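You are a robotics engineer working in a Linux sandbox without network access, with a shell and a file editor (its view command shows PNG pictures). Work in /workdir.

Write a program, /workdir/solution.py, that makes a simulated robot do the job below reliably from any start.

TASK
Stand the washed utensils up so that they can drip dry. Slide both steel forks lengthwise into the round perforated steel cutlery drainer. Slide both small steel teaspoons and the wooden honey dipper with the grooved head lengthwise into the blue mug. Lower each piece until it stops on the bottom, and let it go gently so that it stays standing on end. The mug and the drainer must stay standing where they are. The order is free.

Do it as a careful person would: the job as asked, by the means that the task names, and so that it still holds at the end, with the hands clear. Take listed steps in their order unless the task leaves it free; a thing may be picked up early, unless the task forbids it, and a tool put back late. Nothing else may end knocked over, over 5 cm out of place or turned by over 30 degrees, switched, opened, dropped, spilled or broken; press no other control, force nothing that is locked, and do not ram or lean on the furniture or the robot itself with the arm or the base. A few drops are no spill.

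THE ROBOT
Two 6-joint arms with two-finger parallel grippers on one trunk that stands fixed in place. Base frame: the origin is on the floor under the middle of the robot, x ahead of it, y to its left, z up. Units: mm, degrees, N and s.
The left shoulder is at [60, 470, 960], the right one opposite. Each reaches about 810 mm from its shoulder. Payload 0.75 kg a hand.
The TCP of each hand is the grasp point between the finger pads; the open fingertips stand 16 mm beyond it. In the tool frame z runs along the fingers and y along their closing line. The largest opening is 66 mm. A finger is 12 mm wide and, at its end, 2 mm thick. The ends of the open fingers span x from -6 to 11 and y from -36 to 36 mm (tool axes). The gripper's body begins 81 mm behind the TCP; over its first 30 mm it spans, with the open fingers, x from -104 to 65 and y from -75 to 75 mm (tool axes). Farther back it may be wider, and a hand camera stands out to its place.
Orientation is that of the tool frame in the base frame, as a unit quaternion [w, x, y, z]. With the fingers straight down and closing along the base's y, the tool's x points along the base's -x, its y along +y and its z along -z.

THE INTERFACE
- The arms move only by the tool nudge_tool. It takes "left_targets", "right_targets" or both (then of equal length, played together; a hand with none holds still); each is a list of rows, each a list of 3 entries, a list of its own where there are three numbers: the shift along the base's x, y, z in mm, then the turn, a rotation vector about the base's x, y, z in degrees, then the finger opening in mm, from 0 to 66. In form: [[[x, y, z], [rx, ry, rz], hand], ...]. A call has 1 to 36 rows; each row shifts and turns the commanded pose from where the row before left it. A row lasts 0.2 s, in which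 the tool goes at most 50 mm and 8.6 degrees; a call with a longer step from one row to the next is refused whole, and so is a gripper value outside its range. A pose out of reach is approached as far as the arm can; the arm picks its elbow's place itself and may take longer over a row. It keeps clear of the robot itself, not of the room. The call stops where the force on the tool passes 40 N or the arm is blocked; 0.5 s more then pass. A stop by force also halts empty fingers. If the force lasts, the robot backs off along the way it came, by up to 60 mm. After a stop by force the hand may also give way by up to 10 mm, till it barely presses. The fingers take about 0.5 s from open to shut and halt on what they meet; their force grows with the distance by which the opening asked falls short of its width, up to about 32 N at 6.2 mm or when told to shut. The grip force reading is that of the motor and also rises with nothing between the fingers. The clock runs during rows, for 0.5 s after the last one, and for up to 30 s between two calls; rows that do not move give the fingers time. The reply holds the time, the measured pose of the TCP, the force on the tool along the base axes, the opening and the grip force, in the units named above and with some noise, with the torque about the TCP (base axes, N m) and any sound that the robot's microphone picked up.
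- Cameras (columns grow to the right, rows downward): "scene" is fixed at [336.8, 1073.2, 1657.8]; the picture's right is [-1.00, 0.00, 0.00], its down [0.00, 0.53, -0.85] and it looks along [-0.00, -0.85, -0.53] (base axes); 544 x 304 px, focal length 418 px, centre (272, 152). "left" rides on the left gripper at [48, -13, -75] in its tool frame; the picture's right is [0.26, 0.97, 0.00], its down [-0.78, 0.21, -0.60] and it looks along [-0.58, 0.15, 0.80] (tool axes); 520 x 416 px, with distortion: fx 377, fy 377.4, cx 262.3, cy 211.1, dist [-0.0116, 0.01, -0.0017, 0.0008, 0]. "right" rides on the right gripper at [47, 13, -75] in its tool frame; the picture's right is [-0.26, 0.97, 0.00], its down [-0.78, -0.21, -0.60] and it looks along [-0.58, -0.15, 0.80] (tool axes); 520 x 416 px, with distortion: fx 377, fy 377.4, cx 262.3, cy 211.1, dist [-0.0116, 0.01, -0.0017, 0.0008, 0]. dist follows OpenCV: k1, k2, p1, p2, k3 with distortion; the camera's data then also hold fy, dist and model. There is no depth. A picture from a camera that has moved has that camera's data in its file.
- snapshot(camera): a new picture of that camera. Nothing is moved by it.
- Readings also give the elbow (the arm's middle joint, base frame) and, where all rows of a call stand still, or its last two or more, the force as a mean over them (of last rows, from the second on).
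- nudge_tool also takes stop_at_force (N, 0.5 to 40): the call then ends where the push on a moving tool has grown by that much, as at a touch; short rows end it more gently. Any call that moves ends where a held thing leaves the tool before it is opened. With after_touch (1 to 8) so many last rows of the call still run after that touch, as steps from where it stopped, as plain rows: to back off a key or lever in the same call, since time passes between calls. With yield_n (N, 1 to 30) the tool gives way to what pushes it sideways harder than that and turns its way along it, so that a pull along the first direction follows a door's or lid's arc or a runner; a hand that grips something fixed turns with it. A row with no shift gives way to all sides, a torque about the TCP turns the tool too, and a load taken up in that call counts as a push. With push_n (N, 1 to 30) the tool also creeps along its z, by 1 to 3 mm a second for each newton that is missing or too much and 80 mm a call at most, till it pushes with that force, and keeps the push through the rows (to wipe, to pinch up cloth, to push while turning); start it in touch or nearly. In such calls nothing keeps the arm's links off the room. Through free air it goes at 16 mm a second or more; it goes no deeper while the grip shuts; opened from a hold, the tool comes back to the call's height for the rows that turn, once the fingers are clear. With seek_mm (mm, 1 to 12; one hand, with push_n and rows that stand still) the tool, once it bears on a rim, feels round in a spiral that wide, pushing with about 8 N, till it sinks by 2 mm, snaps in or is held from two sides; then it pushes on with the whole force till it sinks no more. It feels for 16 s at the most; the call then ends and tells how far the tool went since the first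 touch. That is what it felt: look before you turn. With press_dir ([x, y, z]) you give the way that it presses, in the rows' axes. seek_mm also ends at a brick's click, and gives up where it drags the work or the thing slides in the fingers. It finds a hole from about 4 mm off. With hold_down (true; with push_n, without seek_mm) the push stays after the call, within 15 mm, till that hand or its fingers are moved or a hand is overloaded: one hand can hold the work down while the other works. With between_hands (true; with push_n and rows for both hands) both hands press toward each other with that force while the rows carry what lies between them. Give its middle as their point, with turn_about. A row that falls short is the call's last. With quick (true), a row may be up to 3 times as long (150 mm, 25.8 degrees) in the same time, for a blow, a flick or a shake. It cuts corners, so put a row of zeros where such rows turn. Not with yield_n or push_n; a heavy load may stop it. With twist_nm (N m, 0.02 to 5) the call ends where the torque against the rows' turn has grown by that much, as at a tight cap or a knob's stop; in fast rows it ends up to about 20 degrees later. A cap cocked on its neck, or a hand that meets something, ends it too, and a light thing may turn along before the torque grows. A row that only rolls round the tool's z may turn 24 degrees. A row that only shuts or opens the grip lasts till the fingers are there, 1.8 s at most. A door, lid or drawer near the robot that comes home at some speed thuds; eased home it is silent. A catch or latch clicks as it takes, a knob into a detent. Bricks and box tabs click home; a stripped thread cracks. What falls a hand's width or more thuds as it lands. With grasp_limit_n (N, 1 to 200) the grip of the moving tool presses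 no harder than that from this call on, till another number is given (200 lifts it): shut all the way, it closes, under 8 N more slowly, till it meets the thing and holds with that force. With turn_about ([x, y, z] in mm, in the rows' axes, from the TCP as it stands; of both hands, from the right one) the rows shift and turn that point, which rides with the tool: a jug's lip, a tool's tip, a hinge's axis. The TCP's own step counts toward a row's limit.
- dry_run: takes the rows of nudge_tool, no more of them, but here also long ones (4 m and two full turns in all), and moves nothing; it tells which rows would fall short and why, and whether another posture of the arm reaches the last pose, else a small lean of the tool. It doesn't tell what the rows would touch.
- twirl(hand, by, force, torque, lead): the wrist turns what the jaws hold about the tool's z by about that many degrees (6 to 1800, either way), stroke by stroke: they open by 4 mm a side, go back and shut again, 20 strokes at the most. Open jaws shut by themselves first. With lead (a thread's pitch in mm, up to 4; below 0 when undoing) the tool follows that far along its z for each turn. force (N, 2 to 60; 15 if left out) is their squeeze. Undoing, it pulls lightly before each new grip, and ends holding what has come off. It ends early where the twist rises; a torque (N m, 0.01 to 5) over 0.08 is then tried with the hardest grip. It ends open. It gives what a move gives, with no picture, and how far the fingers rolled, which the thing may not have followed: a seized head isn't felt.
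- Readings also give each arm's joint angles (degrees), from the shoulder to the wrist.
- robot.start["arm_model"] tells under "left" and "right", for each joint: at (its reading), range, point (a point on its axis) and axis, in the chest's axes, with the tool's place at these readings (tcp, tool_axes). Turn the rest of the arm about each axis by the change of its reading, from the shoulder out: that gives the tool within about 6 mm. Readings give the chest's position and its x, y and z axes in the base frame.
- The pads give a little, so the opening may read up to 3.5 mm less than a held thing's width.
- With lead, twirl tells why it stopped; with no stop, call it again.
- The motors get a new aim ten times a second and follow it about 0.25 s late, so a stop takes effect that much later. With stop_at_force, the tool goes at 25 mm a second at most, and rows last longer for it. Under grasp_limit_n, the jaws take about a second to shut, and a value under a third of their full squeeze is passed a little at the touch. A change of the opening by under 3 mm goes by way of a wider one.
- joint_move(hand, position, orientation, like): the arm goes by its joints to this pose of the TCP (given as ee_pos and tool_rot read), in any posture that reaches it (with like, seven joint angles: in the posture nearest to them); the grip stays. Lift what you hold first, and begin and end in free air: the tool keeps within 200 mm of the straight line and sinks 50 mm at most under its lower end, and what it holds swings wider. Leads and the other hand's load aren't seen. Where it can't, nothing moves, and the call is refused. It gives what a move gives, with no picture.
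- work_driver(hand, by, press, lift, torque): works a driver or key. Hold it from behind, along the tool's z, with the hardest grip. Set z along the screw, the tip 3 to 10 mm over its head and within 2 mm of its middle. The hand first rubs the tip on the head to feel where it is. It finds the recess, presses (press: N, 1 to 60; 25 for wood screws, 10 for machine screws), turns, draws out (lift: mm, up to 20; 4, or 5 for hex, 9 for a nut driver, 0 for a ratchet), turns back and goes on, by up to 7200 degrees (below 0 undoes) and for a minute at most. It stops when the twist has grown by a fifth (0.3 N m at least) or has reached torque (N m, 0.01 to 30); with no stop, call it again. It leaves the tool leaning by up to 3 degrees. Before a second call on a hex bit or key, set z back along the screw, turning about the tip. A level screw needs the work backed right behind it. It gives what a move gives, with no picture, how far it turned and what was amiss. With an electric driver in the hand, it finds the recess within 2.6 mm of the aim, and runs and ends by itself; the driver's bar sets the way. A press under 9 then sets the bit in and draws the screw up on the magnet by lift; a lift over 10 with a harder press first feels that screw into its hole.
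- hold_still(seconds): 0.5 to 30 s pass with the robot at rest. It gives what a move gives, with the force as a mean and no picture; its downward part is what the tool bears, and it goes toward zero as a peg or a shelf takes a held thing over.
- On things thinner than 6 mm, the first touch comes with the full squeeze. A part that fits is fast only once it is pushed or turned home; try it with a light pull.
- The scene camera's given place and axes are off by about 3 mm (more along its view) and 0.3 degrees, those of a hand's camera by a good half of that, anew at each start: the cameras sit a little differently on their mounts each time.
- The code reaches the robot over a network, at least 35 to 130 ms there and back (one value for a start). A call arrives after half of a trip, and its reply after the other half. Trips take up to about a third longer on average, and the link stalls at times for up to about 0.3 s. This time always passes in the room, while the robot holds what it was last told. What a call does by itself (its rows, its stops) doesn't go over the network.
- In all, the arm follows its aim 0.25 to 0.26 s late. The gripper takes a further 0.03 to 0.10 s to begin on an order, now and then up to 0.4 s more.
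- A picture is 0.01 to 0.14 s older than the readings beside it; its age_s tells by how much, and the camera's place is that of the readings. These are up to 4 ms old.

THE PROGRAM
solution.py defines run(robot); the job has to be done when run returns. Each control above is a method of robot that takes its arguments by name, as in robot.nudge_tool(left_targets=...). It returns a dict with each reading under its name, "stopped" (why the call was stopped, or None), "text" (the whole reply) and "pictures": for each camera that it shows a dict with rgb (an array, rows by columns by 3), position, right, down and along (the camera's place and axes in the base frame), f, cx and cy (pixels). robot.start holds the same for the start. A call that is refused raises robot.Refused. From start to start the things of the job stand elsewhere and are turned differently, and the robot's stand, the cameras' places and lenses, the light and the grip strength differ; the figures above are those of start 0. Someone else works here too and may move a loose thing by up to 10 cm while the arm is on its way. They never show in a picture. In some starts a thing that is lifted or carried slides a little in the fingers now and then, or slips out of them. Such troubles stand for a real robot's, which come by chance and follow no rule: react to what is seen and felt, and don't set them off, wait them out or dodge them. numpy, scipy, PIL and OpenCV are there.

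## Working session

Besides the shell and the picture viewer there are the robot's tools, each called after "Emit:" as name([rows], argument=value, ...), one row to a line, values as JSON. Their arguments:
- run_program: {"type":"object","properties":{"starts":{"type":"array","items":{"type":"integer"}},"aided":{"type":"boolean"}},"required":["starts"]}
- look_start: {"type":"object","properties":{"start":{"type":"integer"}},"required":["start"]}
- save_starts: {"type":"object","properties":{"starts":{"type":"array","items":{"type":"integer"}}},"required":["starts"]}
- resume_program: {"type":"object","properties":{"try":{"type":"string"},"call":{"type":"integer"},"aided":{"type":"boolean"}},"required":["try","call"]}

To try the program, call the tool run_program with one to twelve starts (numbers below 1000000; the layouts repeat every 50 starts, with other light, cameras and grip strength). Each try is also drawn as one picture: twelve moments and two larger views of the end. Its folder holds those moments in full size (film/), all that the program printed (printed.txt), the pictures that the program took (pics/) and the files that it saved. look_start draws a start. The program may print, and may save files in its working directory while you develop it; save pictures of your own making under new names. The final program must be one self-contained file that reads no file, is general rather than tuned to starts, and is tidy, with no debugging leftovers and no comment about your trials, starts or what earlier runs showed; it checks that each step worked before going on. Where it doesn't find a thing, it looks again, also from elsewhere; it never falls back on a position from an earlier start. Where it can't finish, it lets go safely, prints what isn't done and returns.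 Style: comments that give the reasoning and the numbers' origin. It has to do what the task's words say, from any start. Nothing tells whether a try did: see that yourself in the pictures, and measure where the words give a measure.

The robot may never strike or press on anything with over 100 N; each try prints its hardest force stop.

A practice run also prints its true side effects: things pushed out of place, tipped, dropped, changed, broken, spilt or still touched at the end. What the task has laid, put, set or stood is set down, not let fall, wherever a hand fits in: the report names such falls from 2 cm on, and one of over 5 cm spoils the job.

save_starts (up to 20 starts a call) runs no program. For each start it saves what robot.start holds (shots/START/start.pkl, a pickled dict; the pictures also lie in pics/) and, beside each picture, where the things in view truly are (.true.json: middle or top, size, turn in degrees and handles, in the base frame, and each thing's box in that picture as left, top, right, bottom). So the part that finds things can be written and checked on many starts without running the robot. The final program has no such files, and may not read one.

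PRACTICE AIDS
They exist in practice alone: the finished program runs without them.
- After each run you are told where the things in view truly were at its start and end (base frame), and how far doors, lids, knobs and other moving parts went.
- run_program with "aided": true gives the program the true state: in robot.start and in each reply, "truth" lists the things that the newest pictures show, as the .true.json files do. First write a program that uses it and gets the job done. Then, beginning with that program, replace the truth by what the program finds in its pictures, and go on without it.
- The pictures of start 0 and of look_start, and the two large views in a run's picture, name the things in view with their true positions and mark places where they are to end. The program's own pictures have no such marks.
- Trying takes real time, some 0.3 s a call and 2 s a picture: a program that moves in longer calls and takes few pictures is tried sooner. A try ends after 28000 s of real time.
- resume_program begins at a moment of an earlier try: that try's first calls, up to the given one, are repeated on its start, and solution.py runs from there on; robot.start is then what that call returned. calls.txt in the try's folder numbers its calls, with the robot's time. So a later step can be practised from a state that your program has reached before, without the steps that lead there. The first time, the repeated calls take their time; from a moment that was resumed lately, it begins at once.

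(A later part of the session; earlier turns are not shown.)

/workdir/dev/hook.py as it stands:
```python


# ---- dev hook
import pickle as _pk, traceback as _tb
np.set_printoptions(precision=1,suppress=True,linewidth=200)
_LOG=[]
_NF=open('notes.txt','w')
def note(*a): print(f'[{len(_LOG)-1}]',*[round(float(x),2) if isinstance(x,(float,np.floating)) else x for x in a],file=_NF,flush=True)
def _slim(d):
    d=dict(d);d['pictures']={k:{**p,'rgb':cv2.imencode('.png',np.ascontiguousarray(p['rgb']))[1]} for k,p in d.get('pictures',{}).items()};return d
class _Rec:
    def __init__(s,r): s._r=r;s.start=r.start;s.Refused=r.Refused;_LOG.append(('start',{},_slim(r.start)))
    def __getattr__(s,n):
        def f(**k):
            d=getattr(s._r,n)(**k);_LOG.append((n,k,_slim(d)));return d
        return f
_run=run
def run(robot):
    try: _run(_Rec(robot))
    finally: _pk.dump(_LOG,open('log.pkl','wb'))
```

Emit:
run_program(starts=[129,130,134,135,136,137,138,140,141,142], aided=false)

```text
start 129: the program ran to its end; ended at 826 s after 431 calls; force stops 0; side effects: none; picture: runs/034_start129/film.png
truly, at the start (base frame, mm): fork middle [310.0, -295.0, 911.0], turned -92.0 degrees; fork middle [355.0, -280.0, 911.0], turned -90.0 degrees; teaspoon middle [281.0, 191.0, 907.0], turned -107.0 degrees; mug top [352.0, -99.0, 907.0], turned 175.0 degrees; small spoon middle [359.0, 234.0, 902.0], turned 0.0 degrees; honey dipper middle [419.0, -228.0, 909.0], turned 0.0 degrees; black plate middle [469.0, 21.0, 1168.0], turned -80.0 degrees; mug middle [334.0, -98.0, 947.0], turned 175.0 degrees; drinking glass middle [505.0, -53.0, 1034.0], turned -89.0 degrees; drinking glass middle [541.0, 113.0, 1034.0], turned -10.0 degrees; deep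 bowl middle [570.0, 38.0, 1158.0], turned -77.0 degrees; drinking glass middle [573.0, -41.0, 1034.0], turned -69.0 degrees; cutlery drainer middle [560.0, -179.0, 967.0], turned -72.0 degrees; bamboo dish rack middle [601.0, 44.0, 1021.0], turned -80.0 degrees; dish cloth middle [567.0, -314.0, 910.0], its own corners [[466.0, -270.0, 903.0], [474.0, -368.0, 912.0], [664.0, -330.0, 919.0], [662.0, -284.0, 903.0]], 39% lying open; flowered plate middle [617.0, 47.0, 1183.0], turned -77.0 degrees
truly, at the end (base frame, mm): fork middle [563.0, -221.0, 999.0], turned 95.0 degrees; fork middle [531.0, -170.0, 994.0], turned -15.0 degrees; teaspoon middle [372.0, -110.0, 972.0], turned 125.0 degrees; mug top [352.0, -99.0, 907.0], turned 176.0 degrees; small spoon middle [343.0, -125.0, 974.0], turned 6.0 degrees; honey dipper middle [324.0, -91.0, 985.0], turned -65.0 degrees; drinking glass middle [541.0, 113.0, 1034.0], turned -10.0 degrees; black plate middle [469.0, 21.0, 1168.0], turned -80.0 degrees; dish cloth middle [567.0, -314.0, 910.0], its own corners [[466.0, -270.0, 903.0], [474.0, -368.0, 912.0], [664.0, -330.0, 919.0], [662.0, -284.0, 903.0]], 39% lying open; mug middle [334.0, -98.0, 947.0], turned 176.0 degrees; cutlery drainer middle [560.0, -179.0, 967.0], turned -72.0 degrees; deep bowl middle [570.0, 38.0, 1158.0], turned -77.0 degrees; tap spout middle [649.0, -656.0, 1189.0], turned to 0.0 degrees (shut -15.0, open 50.0); drinking glass middle [505.0, -53.0, 1034.0], turned -89.0 degrees; flowered plate middle [617.0, 47.0, 1183.0], turned -77.0 degrees; nylon fork middle [649.0, -164.0, 998.0], turned -21.0 degrees
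truly, parts that move: tap spout turns from -15 (shut) to 50 (open) degrees: 0 at the start, 0 to 0 on the way, 0 at the end
All five pieces were stood up.

start 130: the program ran to its end; ended at 989 s after 539 calls; force stops 0; side effects: none; picture: runs/034_start130/film.png
truly, at the start (base frame, mm): fork middle [393.0, -291.0, 911.0], turned -81.0 degrees; fork middle [455.0, -280.0, 911.0], turned -90.0 degrees; teaspoon middle [380.0, 144.0, 907.0], turned 110.0 degrees; mug top [398.0, -84.0, 907.0], turned -52.0 degrees; small spoon middle [459.0, 234.0, 902.0], turned 0.0 degrees; honey dipper middle [519.0, -228.0, 909.0], turned 0.0 degrees; mug middle [409.0, -98.0, 947.0], turned -52.0 degrees; black plate middle [569.0, 21.0, 1168.0], turned -80.0 degrees; cutlery drainer middle [660.0, -179.0, 967.0], turned -72.0 degrees; dish cloth middle [667.0, -314.0, 910.0], its own corners [[566.0, -270.0, 903.0], [574.0, -368.0, 912.0], [764.0, -330.0, 919.0], [762.0, -284.0, 903.0]], 39% lying open; drinking glass middle [605.0, -53.0, 1034.0], turned -89.0 degrees; drinking glass middle [641.0, 113.0, 1034.0], turned -10.0 degrees; drinking glass middle [673.0, -41.0, 1034.0], turned -69.0 degrees; deep bowl middle [670.0, 38.0, 1158.0], turned -77.0 degrees; utensil pot middle [759.0, -138.0, 963.0], turned -90.0 degrees; bamboo dish rack middle [701.0, 44.0, 1021.0], turned -80.0 degrees
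truly, at the end (base frame, mm): fork middle [639.0, -219.0, 1000.0], turned 59.0 degrees; fork middle [620.0, -191.0, 999.0], turned 24.0 degrees; teaspoon middle [403.0, -111.0, 974.0], turned 97.0 degrees; small spoon middle [423.0, -88.0, 975.0], turned 8.0 degrees; honey dipper middle [375.0, -66.0, 986.0], turned -29.0 degrees; mug middle [409.0, -98.0, 947.0], turned -52.0 degrees; black plate middle [569.0, 21.0, 1168.0], turned -80.0 degrees; drinking glass middle [641.0, 113.0, 1034.0], turned -10.0 degrees
Setback: the fork is no longer where it was seen.
A fork was set down in the drainer, but does not show plainly there.
All five pieces were stood up.

start 134: the program ran to its end; ended at 914 s after 451 calls; force stops 0; side effects: none; picture: runs/034_start134/film.png
truly, at the start (base frame, mm): fork middle [381.0, -223.0, 911.0], turned 79.0 degrees; fork middle [460.0, -212.0, 911.0], turned 94.0 degrees; teaspoon middle [376.0, 179.0, 907.0], turned -78.0 degrees; small spoon middle [459.0, 284.0, 902.0], turned 0.0 degrees; honey dipper middle [519.0, -178.0, 909.0], turned 0.0 degrees; mug middle [380.0, 11.0, 947.0], turned -91.0 degrees; black plate middle [569.0, 71.0, 1168.0], turned -80.0 degrees; drinking glass middle [605.0, -3.0, 1034.0], turned -89.0 degrees; cutlery drainer middle [621.0, -134.0, 967.0], turned -90.0 degrees; drinking glass middle [641.0, 163.0, 1034.0], turned -10.0 degrees; deep bowl middle [670.0, 88.0, 1158.0], turned -77.0 degrees; drinking glass middle [673.0, 9.0, 1034.0], turned -69.0 degrees; dish cloth middle [667.0, -264.0, 910.0], its own corners [[566.0, -220.0, 903.0], [574.0, -318.0, 912.0], [764.0, -280.0, 919.0], [762.0, -234.0, 903.0]], 39% lying open; bamboo dish rack middle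 [701.0, 94.0, 1021.0], turned -80.0 degrees; flowered plate middle [717.0, 97.0, 1183.0], turned -77.0 degrees
truly, at the end (base frame, mm): fork middle [577.0, -133.0, 1000.0], turned 0.0 degrees; fork middle [584.0, -151.0, 998.0], turned 23.0 degrees; teaspoon middle [407.0, 40.0, 975.0], turned -167.0 degrees; mug top [380.0, 29.0, 907.0], turned -91.0 degrees; small spoon middle [382.0, 2.0, 973.0], turned 1.0 degrees; honey dipper middle [354.0, 24.0, 982.0], turned -31.0 degrees; black plate middle [569.0, 71.0, 1168.0], turned -80.0 degrees; mug middle [380.0, 11.0, 947.0], turned -91.0 degrees; drinking glass middle [641.0, 163.0, 1034.0], turned -10.0 degrees
truly, parts that move: tap spout turns from -15 (shut) to 50 (open) degrees: 0 at the start, 0 to 0 on the way, 0 at the end; pan cupboard door turns from 0 (shut) to 92 (open) degrees: 0 at the start, 0 to 0 on the way, 0 at the end
A fork was set down in the drainer, but does not show plainly there.
All five pieces were stood up.

start 135: the program ran to its end; ended at 932 s after 468 calls; force stops 0; side effects: none; picture: runs/034_start135/film.png
truly, at the start (base frame, mm): fork middle [337.0, -329.0, 911.0], turned -84.0 degrees; fork middle [405.0, -330.0, 911.0], turned -90.0 degrees; teaspoon middle [349.0, 149.0, 907.0], turned 100.0 degrees; small spoon middle [409.0, 184.0, 902.0], turned 0.0 degrees; honey dipper middle [469.0, -278.0, 909.0], turned 0.0 degrees; mug middle [384.0, -150.0, 947.0], turned 114.0 degrees; black plate middle [519.0, -29.0, 1168.0], turned -80.0 degrees; drinking glass middle [555.0, -103.0, 1034.0], turned -89.0 degrees; drinking glass middle [591.0, 63.0, 1034.0], turned -10.0 degrees; cutlery drainer middle [610.0, -229.0,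 967.0], turned -72.0 degrees; deep bowl middle [620.0, -12.0, 1158.0], turned -77.0 degrees; drinking glass middle [623.0, -91.0, 1034.0], turned -69.0 degrees; bamboo dish rack middle [651.0, -6.0, 1021.0], turned -80.0 degrees; dish cloth middle [617.0, -364.0, 910.0], its own corners [[516.0, -320.0, 903.0], [524.0, -418.0, 912.0], [714.0, -380.0, 919.0], [712.0, -334.0, 903.0]], 39% lying open; flowered plate middle [667.0, -3.0, 1183.0], turned -77.0 degrees; nylon fork middle [699.0, -214.0, 998.0], turned -21.0 degrees
truly, at the end (base frame, mm): fork middle [608.0, -272.0, 999.0], turned 85.0 degrees; fork middle [568.0, -245.0, 1000.0], turned 37.0 degrees; teaspoon middle [393.0, -188.0, 970.0], turned 130.0 degrees; mug top [391.0, -166.0, 907.0], turned 113.0 degrees; small spoon middle [373.0, -169.0, 966.0], turned -73.0 degrees; honey dipper middle [419.0, -160.0, 985.0], turned -26.0 degrees; mug middle [384.0, -150.0, 947.0], turned 113.0 degrees; drinking glass middle [555.0, -103.0, 1034.0], turned -89.0 degrees; dish cloth middle [617.0, -364.0, 910.0], its own corners [[516.0, -320.0, 903.0], [524.0, -418.0, 912.0], [714.0, -380.0, 919.0], [712.0, -334.0, 903.0]], 39% lying open; cutlery drainer middle [610.0, -229.0, 967.0], turned -72.0 degrees; black plate middle [519.0, -29.0, 1168.0], turned -80.0 degrees
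All five pieces were stood up.

start 136: the program ran to its end; ended at 863 s after 427 calls; force stops 0; side effects: none; picture: runs/034_start136/film.png
truly, at the start (base frame, mm): fork middle [295.0, -330.0, 911.0], turned -90.0 degrees; cutlery drainer top [560.0, -228.0, 903.0], turned -90.0 degrees; fork middle [363.0, -318.0, 911.0], turned 83.0 degrees; teaspoon middle [270.0, 159.0, 907.0], turned 82.0 degrees; small spoon middle [359.0, 184.0, 902.0], turned 0.0 degrees; honey dipper middle [419.0, -278.0, 909.0], turned 0.0 degrees; mug middle [329.0, 25.0, 947.0], turned 177.0 degrees; black plate middle [469.0, -29.0, 1168.0], turned -80.0 degrees; drinking glass middle [541.0, 63.0, 1034.0], turned -10.0 degrees; drinking glass middle [505.0, -103.0, 1034.0], turned -89.0 degrees; deep bowl middle [570.0, -12.0, 1158.0], turned -77.0 degrees; bamboo dish rack middle [601.0, -6.0, 1021.0], turned -80.0 degrees; cutlery drainer middle [560.0, -229.0, 967.0], turned -72.0 degrees; dish cloth middle [567.0, -364.0, 910.0], its own corners [[466.0, -320.0, 903.0], [474.0, -418.0, 912.0], [664.0, -380.0, 919.0], [662.0, -334.0, 903.0]], 39% lying open; nylon fork middle [649.0, -214.0, 998.0], turned -21.0 degrees; deep nylon spoon middle [687.0, -198.0, 1021.0], turned -61.0 degrees
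truly, at the end (base frame, mm): fork middle [556.0, -271.0, 999.0], turned 83.0 degrees; fork middle [517.0, -225.0, 999.0], turned 11.0 degrees; teaspoon middle [337.0, 0.0, 974.0], turned 58.0 degrees; mug top [347.0, 24.0, 907.0], turned 177.0 degrees; small spoon middle [367.0, 3.0, 974.0], turned 54.0 degrees; honey dipper middle [346.0, 53.0, 985.0], turned -77.0 degrees; dish cloth middle [567.0, -364.0, 910.0], its own corners [[466.0, -320.0, 903.0], [474.0, -418.0, 912.0], [664.0, -380.0, 919.0], [662.0, -334.0, 903.0]], 39% lying open; cutlery drainer middle [560.0, -229.0, 967.0], turned -72.0 degrees; drinking glass middle [505.0, -103.0, 1034.0], turned -89.0 degrees; drinking glass middle [541.0, 63.0, 1034.0], turned -10.0 degrees; mug middle [329.0, 25.0, 947.0], turned 177.0 degrees; black plate middle [469.0, -29.0, 1168.0], turned -80.0 degrees
truly, parts that move: tap spout turns from -15 (shut) to 50 (open) degrees: 0 at the start, 0 to 0 on the way, 0 at the end
A fork was set down in the drainer, but does not show plainly there.
All five pieces were stood up.

start 137: the program did not end by itself; ended at 715 s after 358 calls; force stops 0; side effects: none; picture: runs/034_start137/film.png
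truly, at the start (base frame, mm): fork middle [345.0, -280.0, 911.0], turned -90.0 degrees; fork middle [409.0, -286.0, 911.0], turned -81.0 degrees; teaspoon middle [328.0, 226.0, 907.0], turned 99.0 degrees; small spoon middle [409.0, 234.0, 902.0], turned 0.0 degrees; honey dipper middle [469.0, -228.0, 909.0], turned 0.0 degrees; mug middle [388.0, -94.0, 947.0], turned -179.0 degrees; black plate middle [519.0, 21.0, 1168.0], turned -80.0 degrees; drinking glass middle [555.0, -53.0, 1034.0], turned -89.0 degrees; drinking glass middle [591.0, 113.0, 1034.0], turned -10.0 degrees; cutlery drainer middle [610.0, -179.0, 967.0], turned -72.0 degrees; deep bowl middle [620.0, 38.0, 1158.0], turned -77.0 degrees; drinking glass middle [623.0, -41.0, 1034.0], turned -69.0 degrees; bamboo dish rack middle [651.0, 44.0, 1021.0], turned -80.0 degrees; dish cloth middle [617.0, -314.0, 910.0], its own corners [[516.0, -270.0, 903.0], [524.0, -368.0, 912.0], [714.0, -330.0, 919.0], [712.0, -284.0, 903.0]], 39% lying open; drinking glass middle [692.0, -29.0, 1034.0], turned -51.0 degrees; utensil pot middle [709.0, -138.0, 963.0], turned -90.0 degrees
truly, at the end (base frame, mm): fork middle [408.0, -236.0, 911.0], turned -109.0 degrees; fork middle [415.0, -285.0, 911.0], turned -85.0 degrees; teaspoon middle [394.0, -114.0, 972.0], turned 68.0 degrees; small spoon middle [409.0, 234.0, 902.0], turned 0.0 degrees; honey dipper middle [469.0, -228.0, 909.0], turned 0.0 degrees; black plate middle [519.0, 21.0, 1168.0], turned -80.0 degrees; mug middle [388.0, -94.0, 947.0], turned -179.0 degrees; drinking glass middle [555.0, -53.0, 1034.0], turned -89.0 degrees; deep bowl middle [620.0, 38.0, 1158.0], turned -77.0 degrees; drinking glass middle [591.0, 113.0, 1034.0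], turned -10.0 degrees; bamboo dish rack middle [651.0, 44.0, 1021.0], turned -80.0 degrees; dish cloth middle [617.0, -314.0, 910.0], its own corners [[516.0, -270.0, 903.0], [524.0, -368.0, 912.0], [714.0, -330.0, 919.0], [712.0, -284.0, 903.0]], 39% lying open; cutlery drainer middle [610.0, -179.0, 967.0], turned -72.0 degrees
truly, parts that move: tap spout turns from -15 (shut) to 50 (open) degrees: 0 at the start, 0 to 0 on the way, 0 at the end; pan cupboard door turns from 0 (shut) to 92 (open) degrees: 0 at the start, 0 to 0 on the way, 0 at the end
Setback: the right arm was stopped: stopped in row 13 (right hand): the held thing left the tool; the commanded pose is now the measured one.
Setback: the fingers shut to 0 mm on a handle of 9 mm.
Setback: the left arm was stopped: stopped in row 2 (left hand): the held thing left the tool; the commanded pose is now the measured one.

start 138: the program ran to its end; ended at 1501 s after 788 calls; force stops 0; side effects: none; picture: runs/034_start138/film.png
truly, at the start (base frame, mm): fork middle [350.0, -221.0, 911.0], turned 94.0 degrees; fork middle [415.0, -177.0, 911.0], turned -94.0 degrees; teaspoon middle [347.0, 199.0, 907.0], turned 102.0 degrees; small spoon middle [409.0, 284.0, 902.0], turned 0.0 degrees; honey dipper middle [469.0, -178.0, 909.0], turned 0.0 degrees; mug middle [356.0, 10.0, 947.0], turned 161.0 degrees; black plate middle [519.0, 71.0, 1168.0], turned -80.0 degrees; drinking glass middle [555.0, -3.0, 1034.0], turned -89.0 degrees; drinking glass middle [591.0, 163.0, 1034.0], turned -10.0 degrees; cutlery drainer middle [577.0, -153.0, 967.0], turned 92.0 degrees; deep bowl middle [620.0, 88.0, 1158.0], turned -77.0 degrees; drinking glass middle [623.0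, 9.0, 1034.0], turned -69.0 degrees; bamboo dish rack middle [651.0, 94.0, 1021.0], turned -80.0 degrees; flowered plate middle [667.0, 97.0, 1183.0], turned -77.0 degrees; grey-rimmed plate middle [695.0, 106.0, 1158.0], turned -78.0 degrees; drinking glass middle [692.0, 22.0, 1034.0], turned -51.0 degrees
truly, at the end (base frame, mm): fork middle [539.0, -128.0, 1000.0], turned -31.0 degrees; fork middle [568.0, -196.0, 1000.0], turned 82.0 degrees; teaspoon middle [337.0, 202.0, 907.0], turned 100.0 degrees; mug top [373.0, 4.0, 907.0], turned 161.0 degrees; small spoon middle [376.0, -27.0, 976.0], turned 18.0 degrees; honey dipper middle [345.0, -2.0, 984.0], turned -30.0 degrees; black plate middle [519.0, 71.0, 1168.0], turned -80.0 degrees; drinking glass middle [591.0, 163.0, 1034.0], turned -10.0 degrees; deep bowl middle [620.0, 88.0, 1158.0], turned -77.0 degrees; mug middle [356.0, 10.0, 947.0], turned 161.0 degrees; cutlery drainer middle [577.0, -153.0, 967.0], turned 91.0 degrees; dish cloth middle [617.0, -264.0, 910.0], its own corners [[516.0, -220.0, 903.0], [524.0, -317.0, 912.0], [714.0, -280.0, 919.0], [712.0, -234.0, 903.0]], 39% lying open; flowered plate middle [667.0, 97.0, 1183.0], turned -77.0 degrees
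truly, parts that move: tap spout turns from -15 (shut) to 50 (open) degrees: 0 at the start, 0 to 0 on the way, 0 at the end; pan cupboard door turns from 0 (shut) to 92 (open) degrees: 0 at the start, 0 to 0 on the way, 0 at the end
Setback: the teaspoon has rolled over in the fingers.
Setback: the teaspoon has rolled over in the fingers.
Setback: the teaspoon has rolled over in the fingers.
Setback: the teaspoon has rolled over in the fingers.
Not done: a teaspoon was not seen standing in the mug.

start 140: the program did not end by itself; ended at 183 s after 109 calls; force stops 0; side effects: none; picture: runs/034_start140/film.png
truly, at the start (base frame, mm): fork middle [351.0, -289.0, 911.0], turned 94.0 degrees; fork middle [401.0, -216.0, 911.0], turned -87.0 degrees; teaspoon middle [363.0, 117.0, 907.0], turned -159.0 degrees; small spoon middle [409.0, 234.0, 902.0], turned 0.0 degrees; honey dipper middle [469.0, -228.0, 909.0], turned 0.0 degrees; mug middle [370.0, -13.0, 947.0], turned -158.0 degrees; black plate middle [519.0, 21.0, 1168.0], turned -80.0 degrees; drinking glass middle [555.0, -53.0, 1034.0], turned -89.0 degrees; cutlery drainer middle [610.0, -179.0, 967.0], turned -72.0 degrees; drinking glass middle [591.0, 113.0, 1034.0], turned -10.0 degrees; dish cloth middle [617.0, -314.0, 910.0], its own corners [[516.0, -270.0, 903.0], [524.0, -367.0, 912.0], [714.0, -330.0, 919.0], [712.0, -284.0, 903.0]], 39% lying open; deep bowl middle [620.0, 38.0, 1158.0], turned -77.0 degrees; drinking glass middle [623.0, -41.0, 1034.0], turned -69.0 degrees; bamboo dish rack middle [651.0, 44.0, 1021.0], turned -80.0 degrees; utensil pot middle [709.0, -138.0, 963.0], turned -90.0 degrees; sponge middle [755.0, -264.0, 962.0]
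truly, at the end (base frame, mm): fork middle [394.0, -294.0, 923.0], turned 112.0 degrees; fork middle [401.0, -216.0, 911.0], turned -87.0 degrees; teaspoon middle [363.0, 117.0, 907.0], turned -159.0 degrees; mug top [387.0, -6.0, 907.0], turned -158.0 degrees; small spoon middle [409.0, 234.0, 902.0], turned 0.0 degrees; honey dipper middle [469.0, -228.0, 909.0], turned 0.0 degrees; black plate middle [519.0, 21.0, 1168.0], turned -80.0 degrees; mug middle [370.0, -13.0, 947.0], turned -158.0 degrees; drinking glass middle [555.0, -53.0, 1034.0], turned -89.0 degrees; deep bowl middle [620.0, 38.0, 1158.0], turned -77.0 degrees; drinking glass middle [591.0, 113.0, 1034.0], turned -10.0 degrees; drinking glass middle [623.0, -41.0, 1034.0], turned -69.0 degrees; bamboo dish rack middle [651.0, 44.0, 1021.0], turned -80.0 degrees; dish cloth middle [617.0, -314.0, 910.0], its own corners [[516.0, -270.0, 903.0], [524.0, -367.0, 912.0], [714.0, -330.0, 919.0], [712.0, -284.0, 903.0]], 39% lying open; cutlery drainer middle [610.0, -179.0, 967.0], turned -72.0 degrees
truly, parts that move: tap spout turns from -15 (shut) to 50 (open) degrees: 0 at the start, 0 to 0 on the way, 0 at the end
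Setback: the right arm was stopped: stopped in row 13 (right hand): the held thing left the tool; the commanded pose is now the measured one.

start 141: the program ran to its end; ended at 899 s after 440 calls; force stops 0; side effects: none; picture: runs/034_start141/film.png
truly, at the start (base frame, mm): fork middle [329.0, -329.0, 911.0], turned 81.0 degrees; fork middle [405.0, -280.0, 911.0], turned -90.0 degrees; teaspoon middle [335.0, 127.0, 907.0], turned -115.0 degrees; small spoon middle [409.0, 234.0, 902.0], turned 0.0 degrees; honey dipper middle [469.0, -228.0, 909.0], turned 0.0 degrees; mug middle [374.0, -27.0, 947.0], turned 92.0 degrees; black plate middle [519.0, 21.0, 1168.0], turned -80.0 degrees; drinking glass middle [555.0, -53.0, 1034.0], turned -89.0 degrees; drinking glass middle [591.0, 113.0, 1034.0], turned -10.0 degrees; deep bowl middle [620.0, 38.0, 1158.0], turned -77.0 degrees; drinking glass middle [623.0, -41.0, 1034.0], turned -69.0 degrees; bamboo dish rack middle [651.0, 44.0, 1021.0], turned -80.0 degrees; cutlery drainer middle [610.0, -179.0, 967.0], turned -72.0 degrees; dish cloth middle [617.0, -314.0, 910.0], its own corners [[516.0, -270.0, 903.0], [524.0, -368.0, 912.0], [714.0, -330.0, 919.0], [712.0, -284.0, 903.0]], 39% lying open; drinking glass middle [692.0, -29.0, 1034.0], turned -51.0 degrees; nylon fork middle [699.0, -164.0, 998.0], turned -21.0 degrees
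truly, at the end (base frame, mm): fork middle [566.0, -180.0, 1000.0], turned -1.0 degrees; fork middle [618.0, -223.0, 1000.0], turned 83.0 degrees; teaspoon middle [402.0, -51.0, 975.0], turned 162.0 degrees; mug top [375.0, -45.0, 907.0], turned 92.0 degrees; small spoon middle [372.0, -67.0, 970.0], turned -16.0 degrees; honey dipper middle [366.0, -19.0, 983.0], turned -107.0 degrees; black plate middle [519.0, 21.0, 1168.0], turned -80.0 degrees; drinking glass middle [591.0, 113.0, 1034.0], turned -10.0 degrees; dish cloth middle [617.0, -314.0, 910.0], its own corners [[516.0, -270.0, 903.0], [524.0, -368.0, 912.0], [714.0, -330.0, 919.0], [712.0, -284.0, 903.0]], 39% lying open; mug middle [374.0, -27.0, 947.0], turned 92.0 degrees; cutlery drainer middle [610.0, -179.0, 967.0], turned -72.0 degrees
truly, parts that move: tap spout turns from -15 (shut) to 50 (open) degrees: 0 at the start, 0 to 0 on the way, 0 at the end; pan cupboard door turns from 0 (shut) to 92 (open) degrees: 0 at the start, 0 to 0 on the way, 0 at the end
A fork was set down in the drainer, but does not show plainly there.
All five pieces were stood up.

start 142: the program ran to its end; ended at 873 s after 458 calls; force stops 0; side effects: none; picture: runs/034_start142/film.png
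truly, at the start (base frame, mm): fork middle [343.0, -289.0, 911.0], turned 79.0 degrees; cutlery drainer top [572.0, -195.0, 903.0], turned 58.0 degrees; fork middle [414.0, -282.0, 911.0], turned 96.0 degrees; teaspoon middle [327.0, 202.0, 907.0], turned -87.0 degrees; small spoon middle [409.0, 234.0, 902.0], turned 0.0 degrees; honey dipper middle [469.0, -228.0, 909.0], turned 0.0 degrees; mug middle [352.0, -21.0, 947.0], turned -104.0 degrees; black plate middle [519.0, 21.0, 1168.0], turned -80.0 degrees; drinking glass middle [555.0, -53.0, 1034.0], turned -89.0 degrees; cutlery drainer middle [572.0, -194.0, 967.0], turned 76.0 degrees; drinking glass middle [591.0, 113.0, 1034.0], turned -10.0 degrees; drinking glass middle [623.0, -41.0, 1034.0], turned -69.0 degrees; deep bowl middle [620.0, 38.0, 1158.0], turned -77.0 degrees; dish cloth middle [617.0, -314.0, 910.0], its own corners [[516.0, -270.0, 903.0], [524.0, -367.0, 912.0], [714.0, -330.0, 919.0], [712.0, -284.0, 903.0]], 39% lying open; bamboo dish rack middle [651.0, 44.0, 1021.0], turned -80.0 degrees; nylon fork middle [700.0, -164.0, 998.0], turned -21.0 degrees
truly, at the end (base frame, mm): fork middle [584.0, -187.0, 984.0], turned 166.0 degrees; fork middle [535.0, -211.0, 998.0], turned 5.0 degrees; teaspoon middle [384.0, -5.0, 974.0], turned -180.0 degrees; mug top [356.0, -4.0, 907.0], turned -104.0 degrees; small spoon middle [334.0, -21.0, 975.0], turned -24.0 degrees; honey dipper middle [333.0, 11.0, 984.0], turned -87.0 degrees; black plate middle [519.0, 21.0, 1168.0], turned -80.0 degrees; cutlery drainer middle [572.0, -194.0, 967.0], turned 75.0 degrees; drinking glass middle [591.0, 113.0, 1034.0], turned -10.0 degrees; dish cloth middle [617.0, -314.0, 910.0], its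 own corners [[516.0, -270.0, 903.0], [524.0, -367.0, 912.0], [714.0, -330.0, 919.0], [712.0, -284.0, 903.0]], 39% lying open; mug middle [352.0, -21.0, 947.0], turned -104.0 degrees
truly, parts that move: tap spout turns from -15 (shut) to 50 (open) degrees: 0 at the start, 0 to 0 on the way, 0 at the end
A fork was set down in the drainer, but does not show plainly there.
All five pieces were stood up.
```

```bash
cd /workdir && for s in 137 140; do echo == $s; ls runs/034_start$s; cat runs/034_start$s/printed.txt; tail -15 runs/034_start$s/calls.txt | cut -c1-260; ls -la --time-style=full-iso runs/034_start$s runs/034_start$s/pics | tail -8; done; free -m; nproc; df -h /workdir /tmp
```

```text
== 137
calls.txt
film
film.png
pics
printed.txt
solution.py
Setback: the right arm was stopped: stopped in row 13 (right hand): the held thing left the tool; the commanded pose is now the measured one.
Setback: the fingers shut to 0 mm on a handle of 9 mm.
Setback: the left arm was stopped: stopped in row 2 (left hand): the held thing left the tool; the commanded pose is now the measured one.
344 698.1 s snapshot
345 700.2 s nudge_tool
346 700.2 s snapshot
347 705.1 s nudge_tool
348 705.2 s snapshot
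349 707.6 s nudge_tool
350 707.7 s snapshot
351 709.4 s nudge_tool
352 709.5 s snapshot
353 711.2 s nudge_tool
354 711.3 s snapshot
355 712.8 s nudge_tool
356 712.9 s snapshot
357 714.6 s nudge_tool
358 714.7 s snapshot
-rw-r--r-- 1 agent agent    277 1970-01-01 00:00:00.000000000 +0000 395_left.json
-rw-r--r-- 1 agent agent 296735 1970-01-01 00:00:00.000000000 +0000 395_left.png
-rw-r--r-- 1 agent agent    276 1970-01-01 00:00:00.000000000 +0000 397_left.json
-rw-r--r-- 1 agent agent 298232 1970-01-01 00:00:00.000000000 +0000 397_left.png
-rw-r--r-- 1 agent agent    276 1970-01-01 00:00:00.000000000 +0000 399_left.json
-rw-r--r-- 1 agent agent 300012 1970-01-01 00:00:00.000000000 +0000 399_left.png
-rw-r--r-- 1 agent agent    275 1970-01-01 00:00:00.000000000 +0000 401_left.json
-rw-r--r-- 1 agent agent 302014 1970-01-01 00:00:00.000000000 +0000 401_left.png
== 140
calls.txt
film
film.png
pics
printed.txt
solution.py
Setback: the right arm was stopped: stopped in row 13 (right hand): the held thing left the tool; the commanded pose is now the measured one.
95 167.1 s snapshot
96 169.2 s nudge_tool
97 169.3 s snapshot
98 174.2 s nudge_tool
99 174.3 s snapshot
100 176.6 s nudge_tool
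101 176.7 s snapshot
102 178.2 s nudge_tool
103 178.3 s snapshot
104 180.0 s nudge_tool
105 180.0 s snapshot
106 181.6 s nudge_tool
107 181.6 s snapshot
108 183.3 s nudge_tool
109 183.4 s snapshot
-rw-r--r-- 1 agent agent    275 1970-01-01 00:00:00.000000000 +0000 122_left.json
-rw-r--r-- 1 agent agent 269433 1970-01-01 00:00:00.000000000 +0000 122_left.png
-rw-r--r-- 1 agent agent    276 1970-01-01 00:00:00.000000000 +0000 124_left.json
-rw-r--r-- 1 agent agent 280137 1970-01-01 00:00:00.000000000 +0000 124_left.png
-rw-r--r-- 1 agent agent    274 1970-01-01 00:00:00.000000000 +0000 126_left.json
-rw-r--r-- 1 agent agent 281131 1970-01-01 00:00:00.000000000 +0000 126_left.png
-rw-r--r-- 1 agent agent    277 1970-01-01 00:00:00.000000000 +0000 128_left.json
-rw-r--r-- 1 agent agent 290093 1970-01-01 00:00:00.000000000 +0000 128_left.png
               total        used        free      shared  buff/cache   available
Mem:            3984         370        3586          13         267        3613
Swap:              0           0           0
2
Filesystem      Size  Used Avail Use% Mounted on
/dev/vda        252G  9.6G   72G  12% /
/dev/vda        252G  9.6G   72G  12% /
```

```bash
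cd /workdir && wc -l src/*; cat build.sh final.sh
```

```text
   30 src/00_head.py
  133 src/10_geometry.py
  236 src/20_views.py
  466 src/30_things.py
  156 src/40_arm.py
  295 src/50_room.py
  443 src/60_job.py
 1759 total
#!/bin/sh
# build.sh [extra dev file]  -> dev solution.py with logging hook
cd /workdir && cat src/*.py $1 dev/hook.py > solution.py && python3 -c "import ast;ast.parse(open('solution.py').read())"
#!/bin/sh
# the final file: no hook, no note(...) lines, no lines marked DEV
cat src/*.py | grep -v '^ *note(' | grep -v '# DEV$' > ${1:-solution.py}
```

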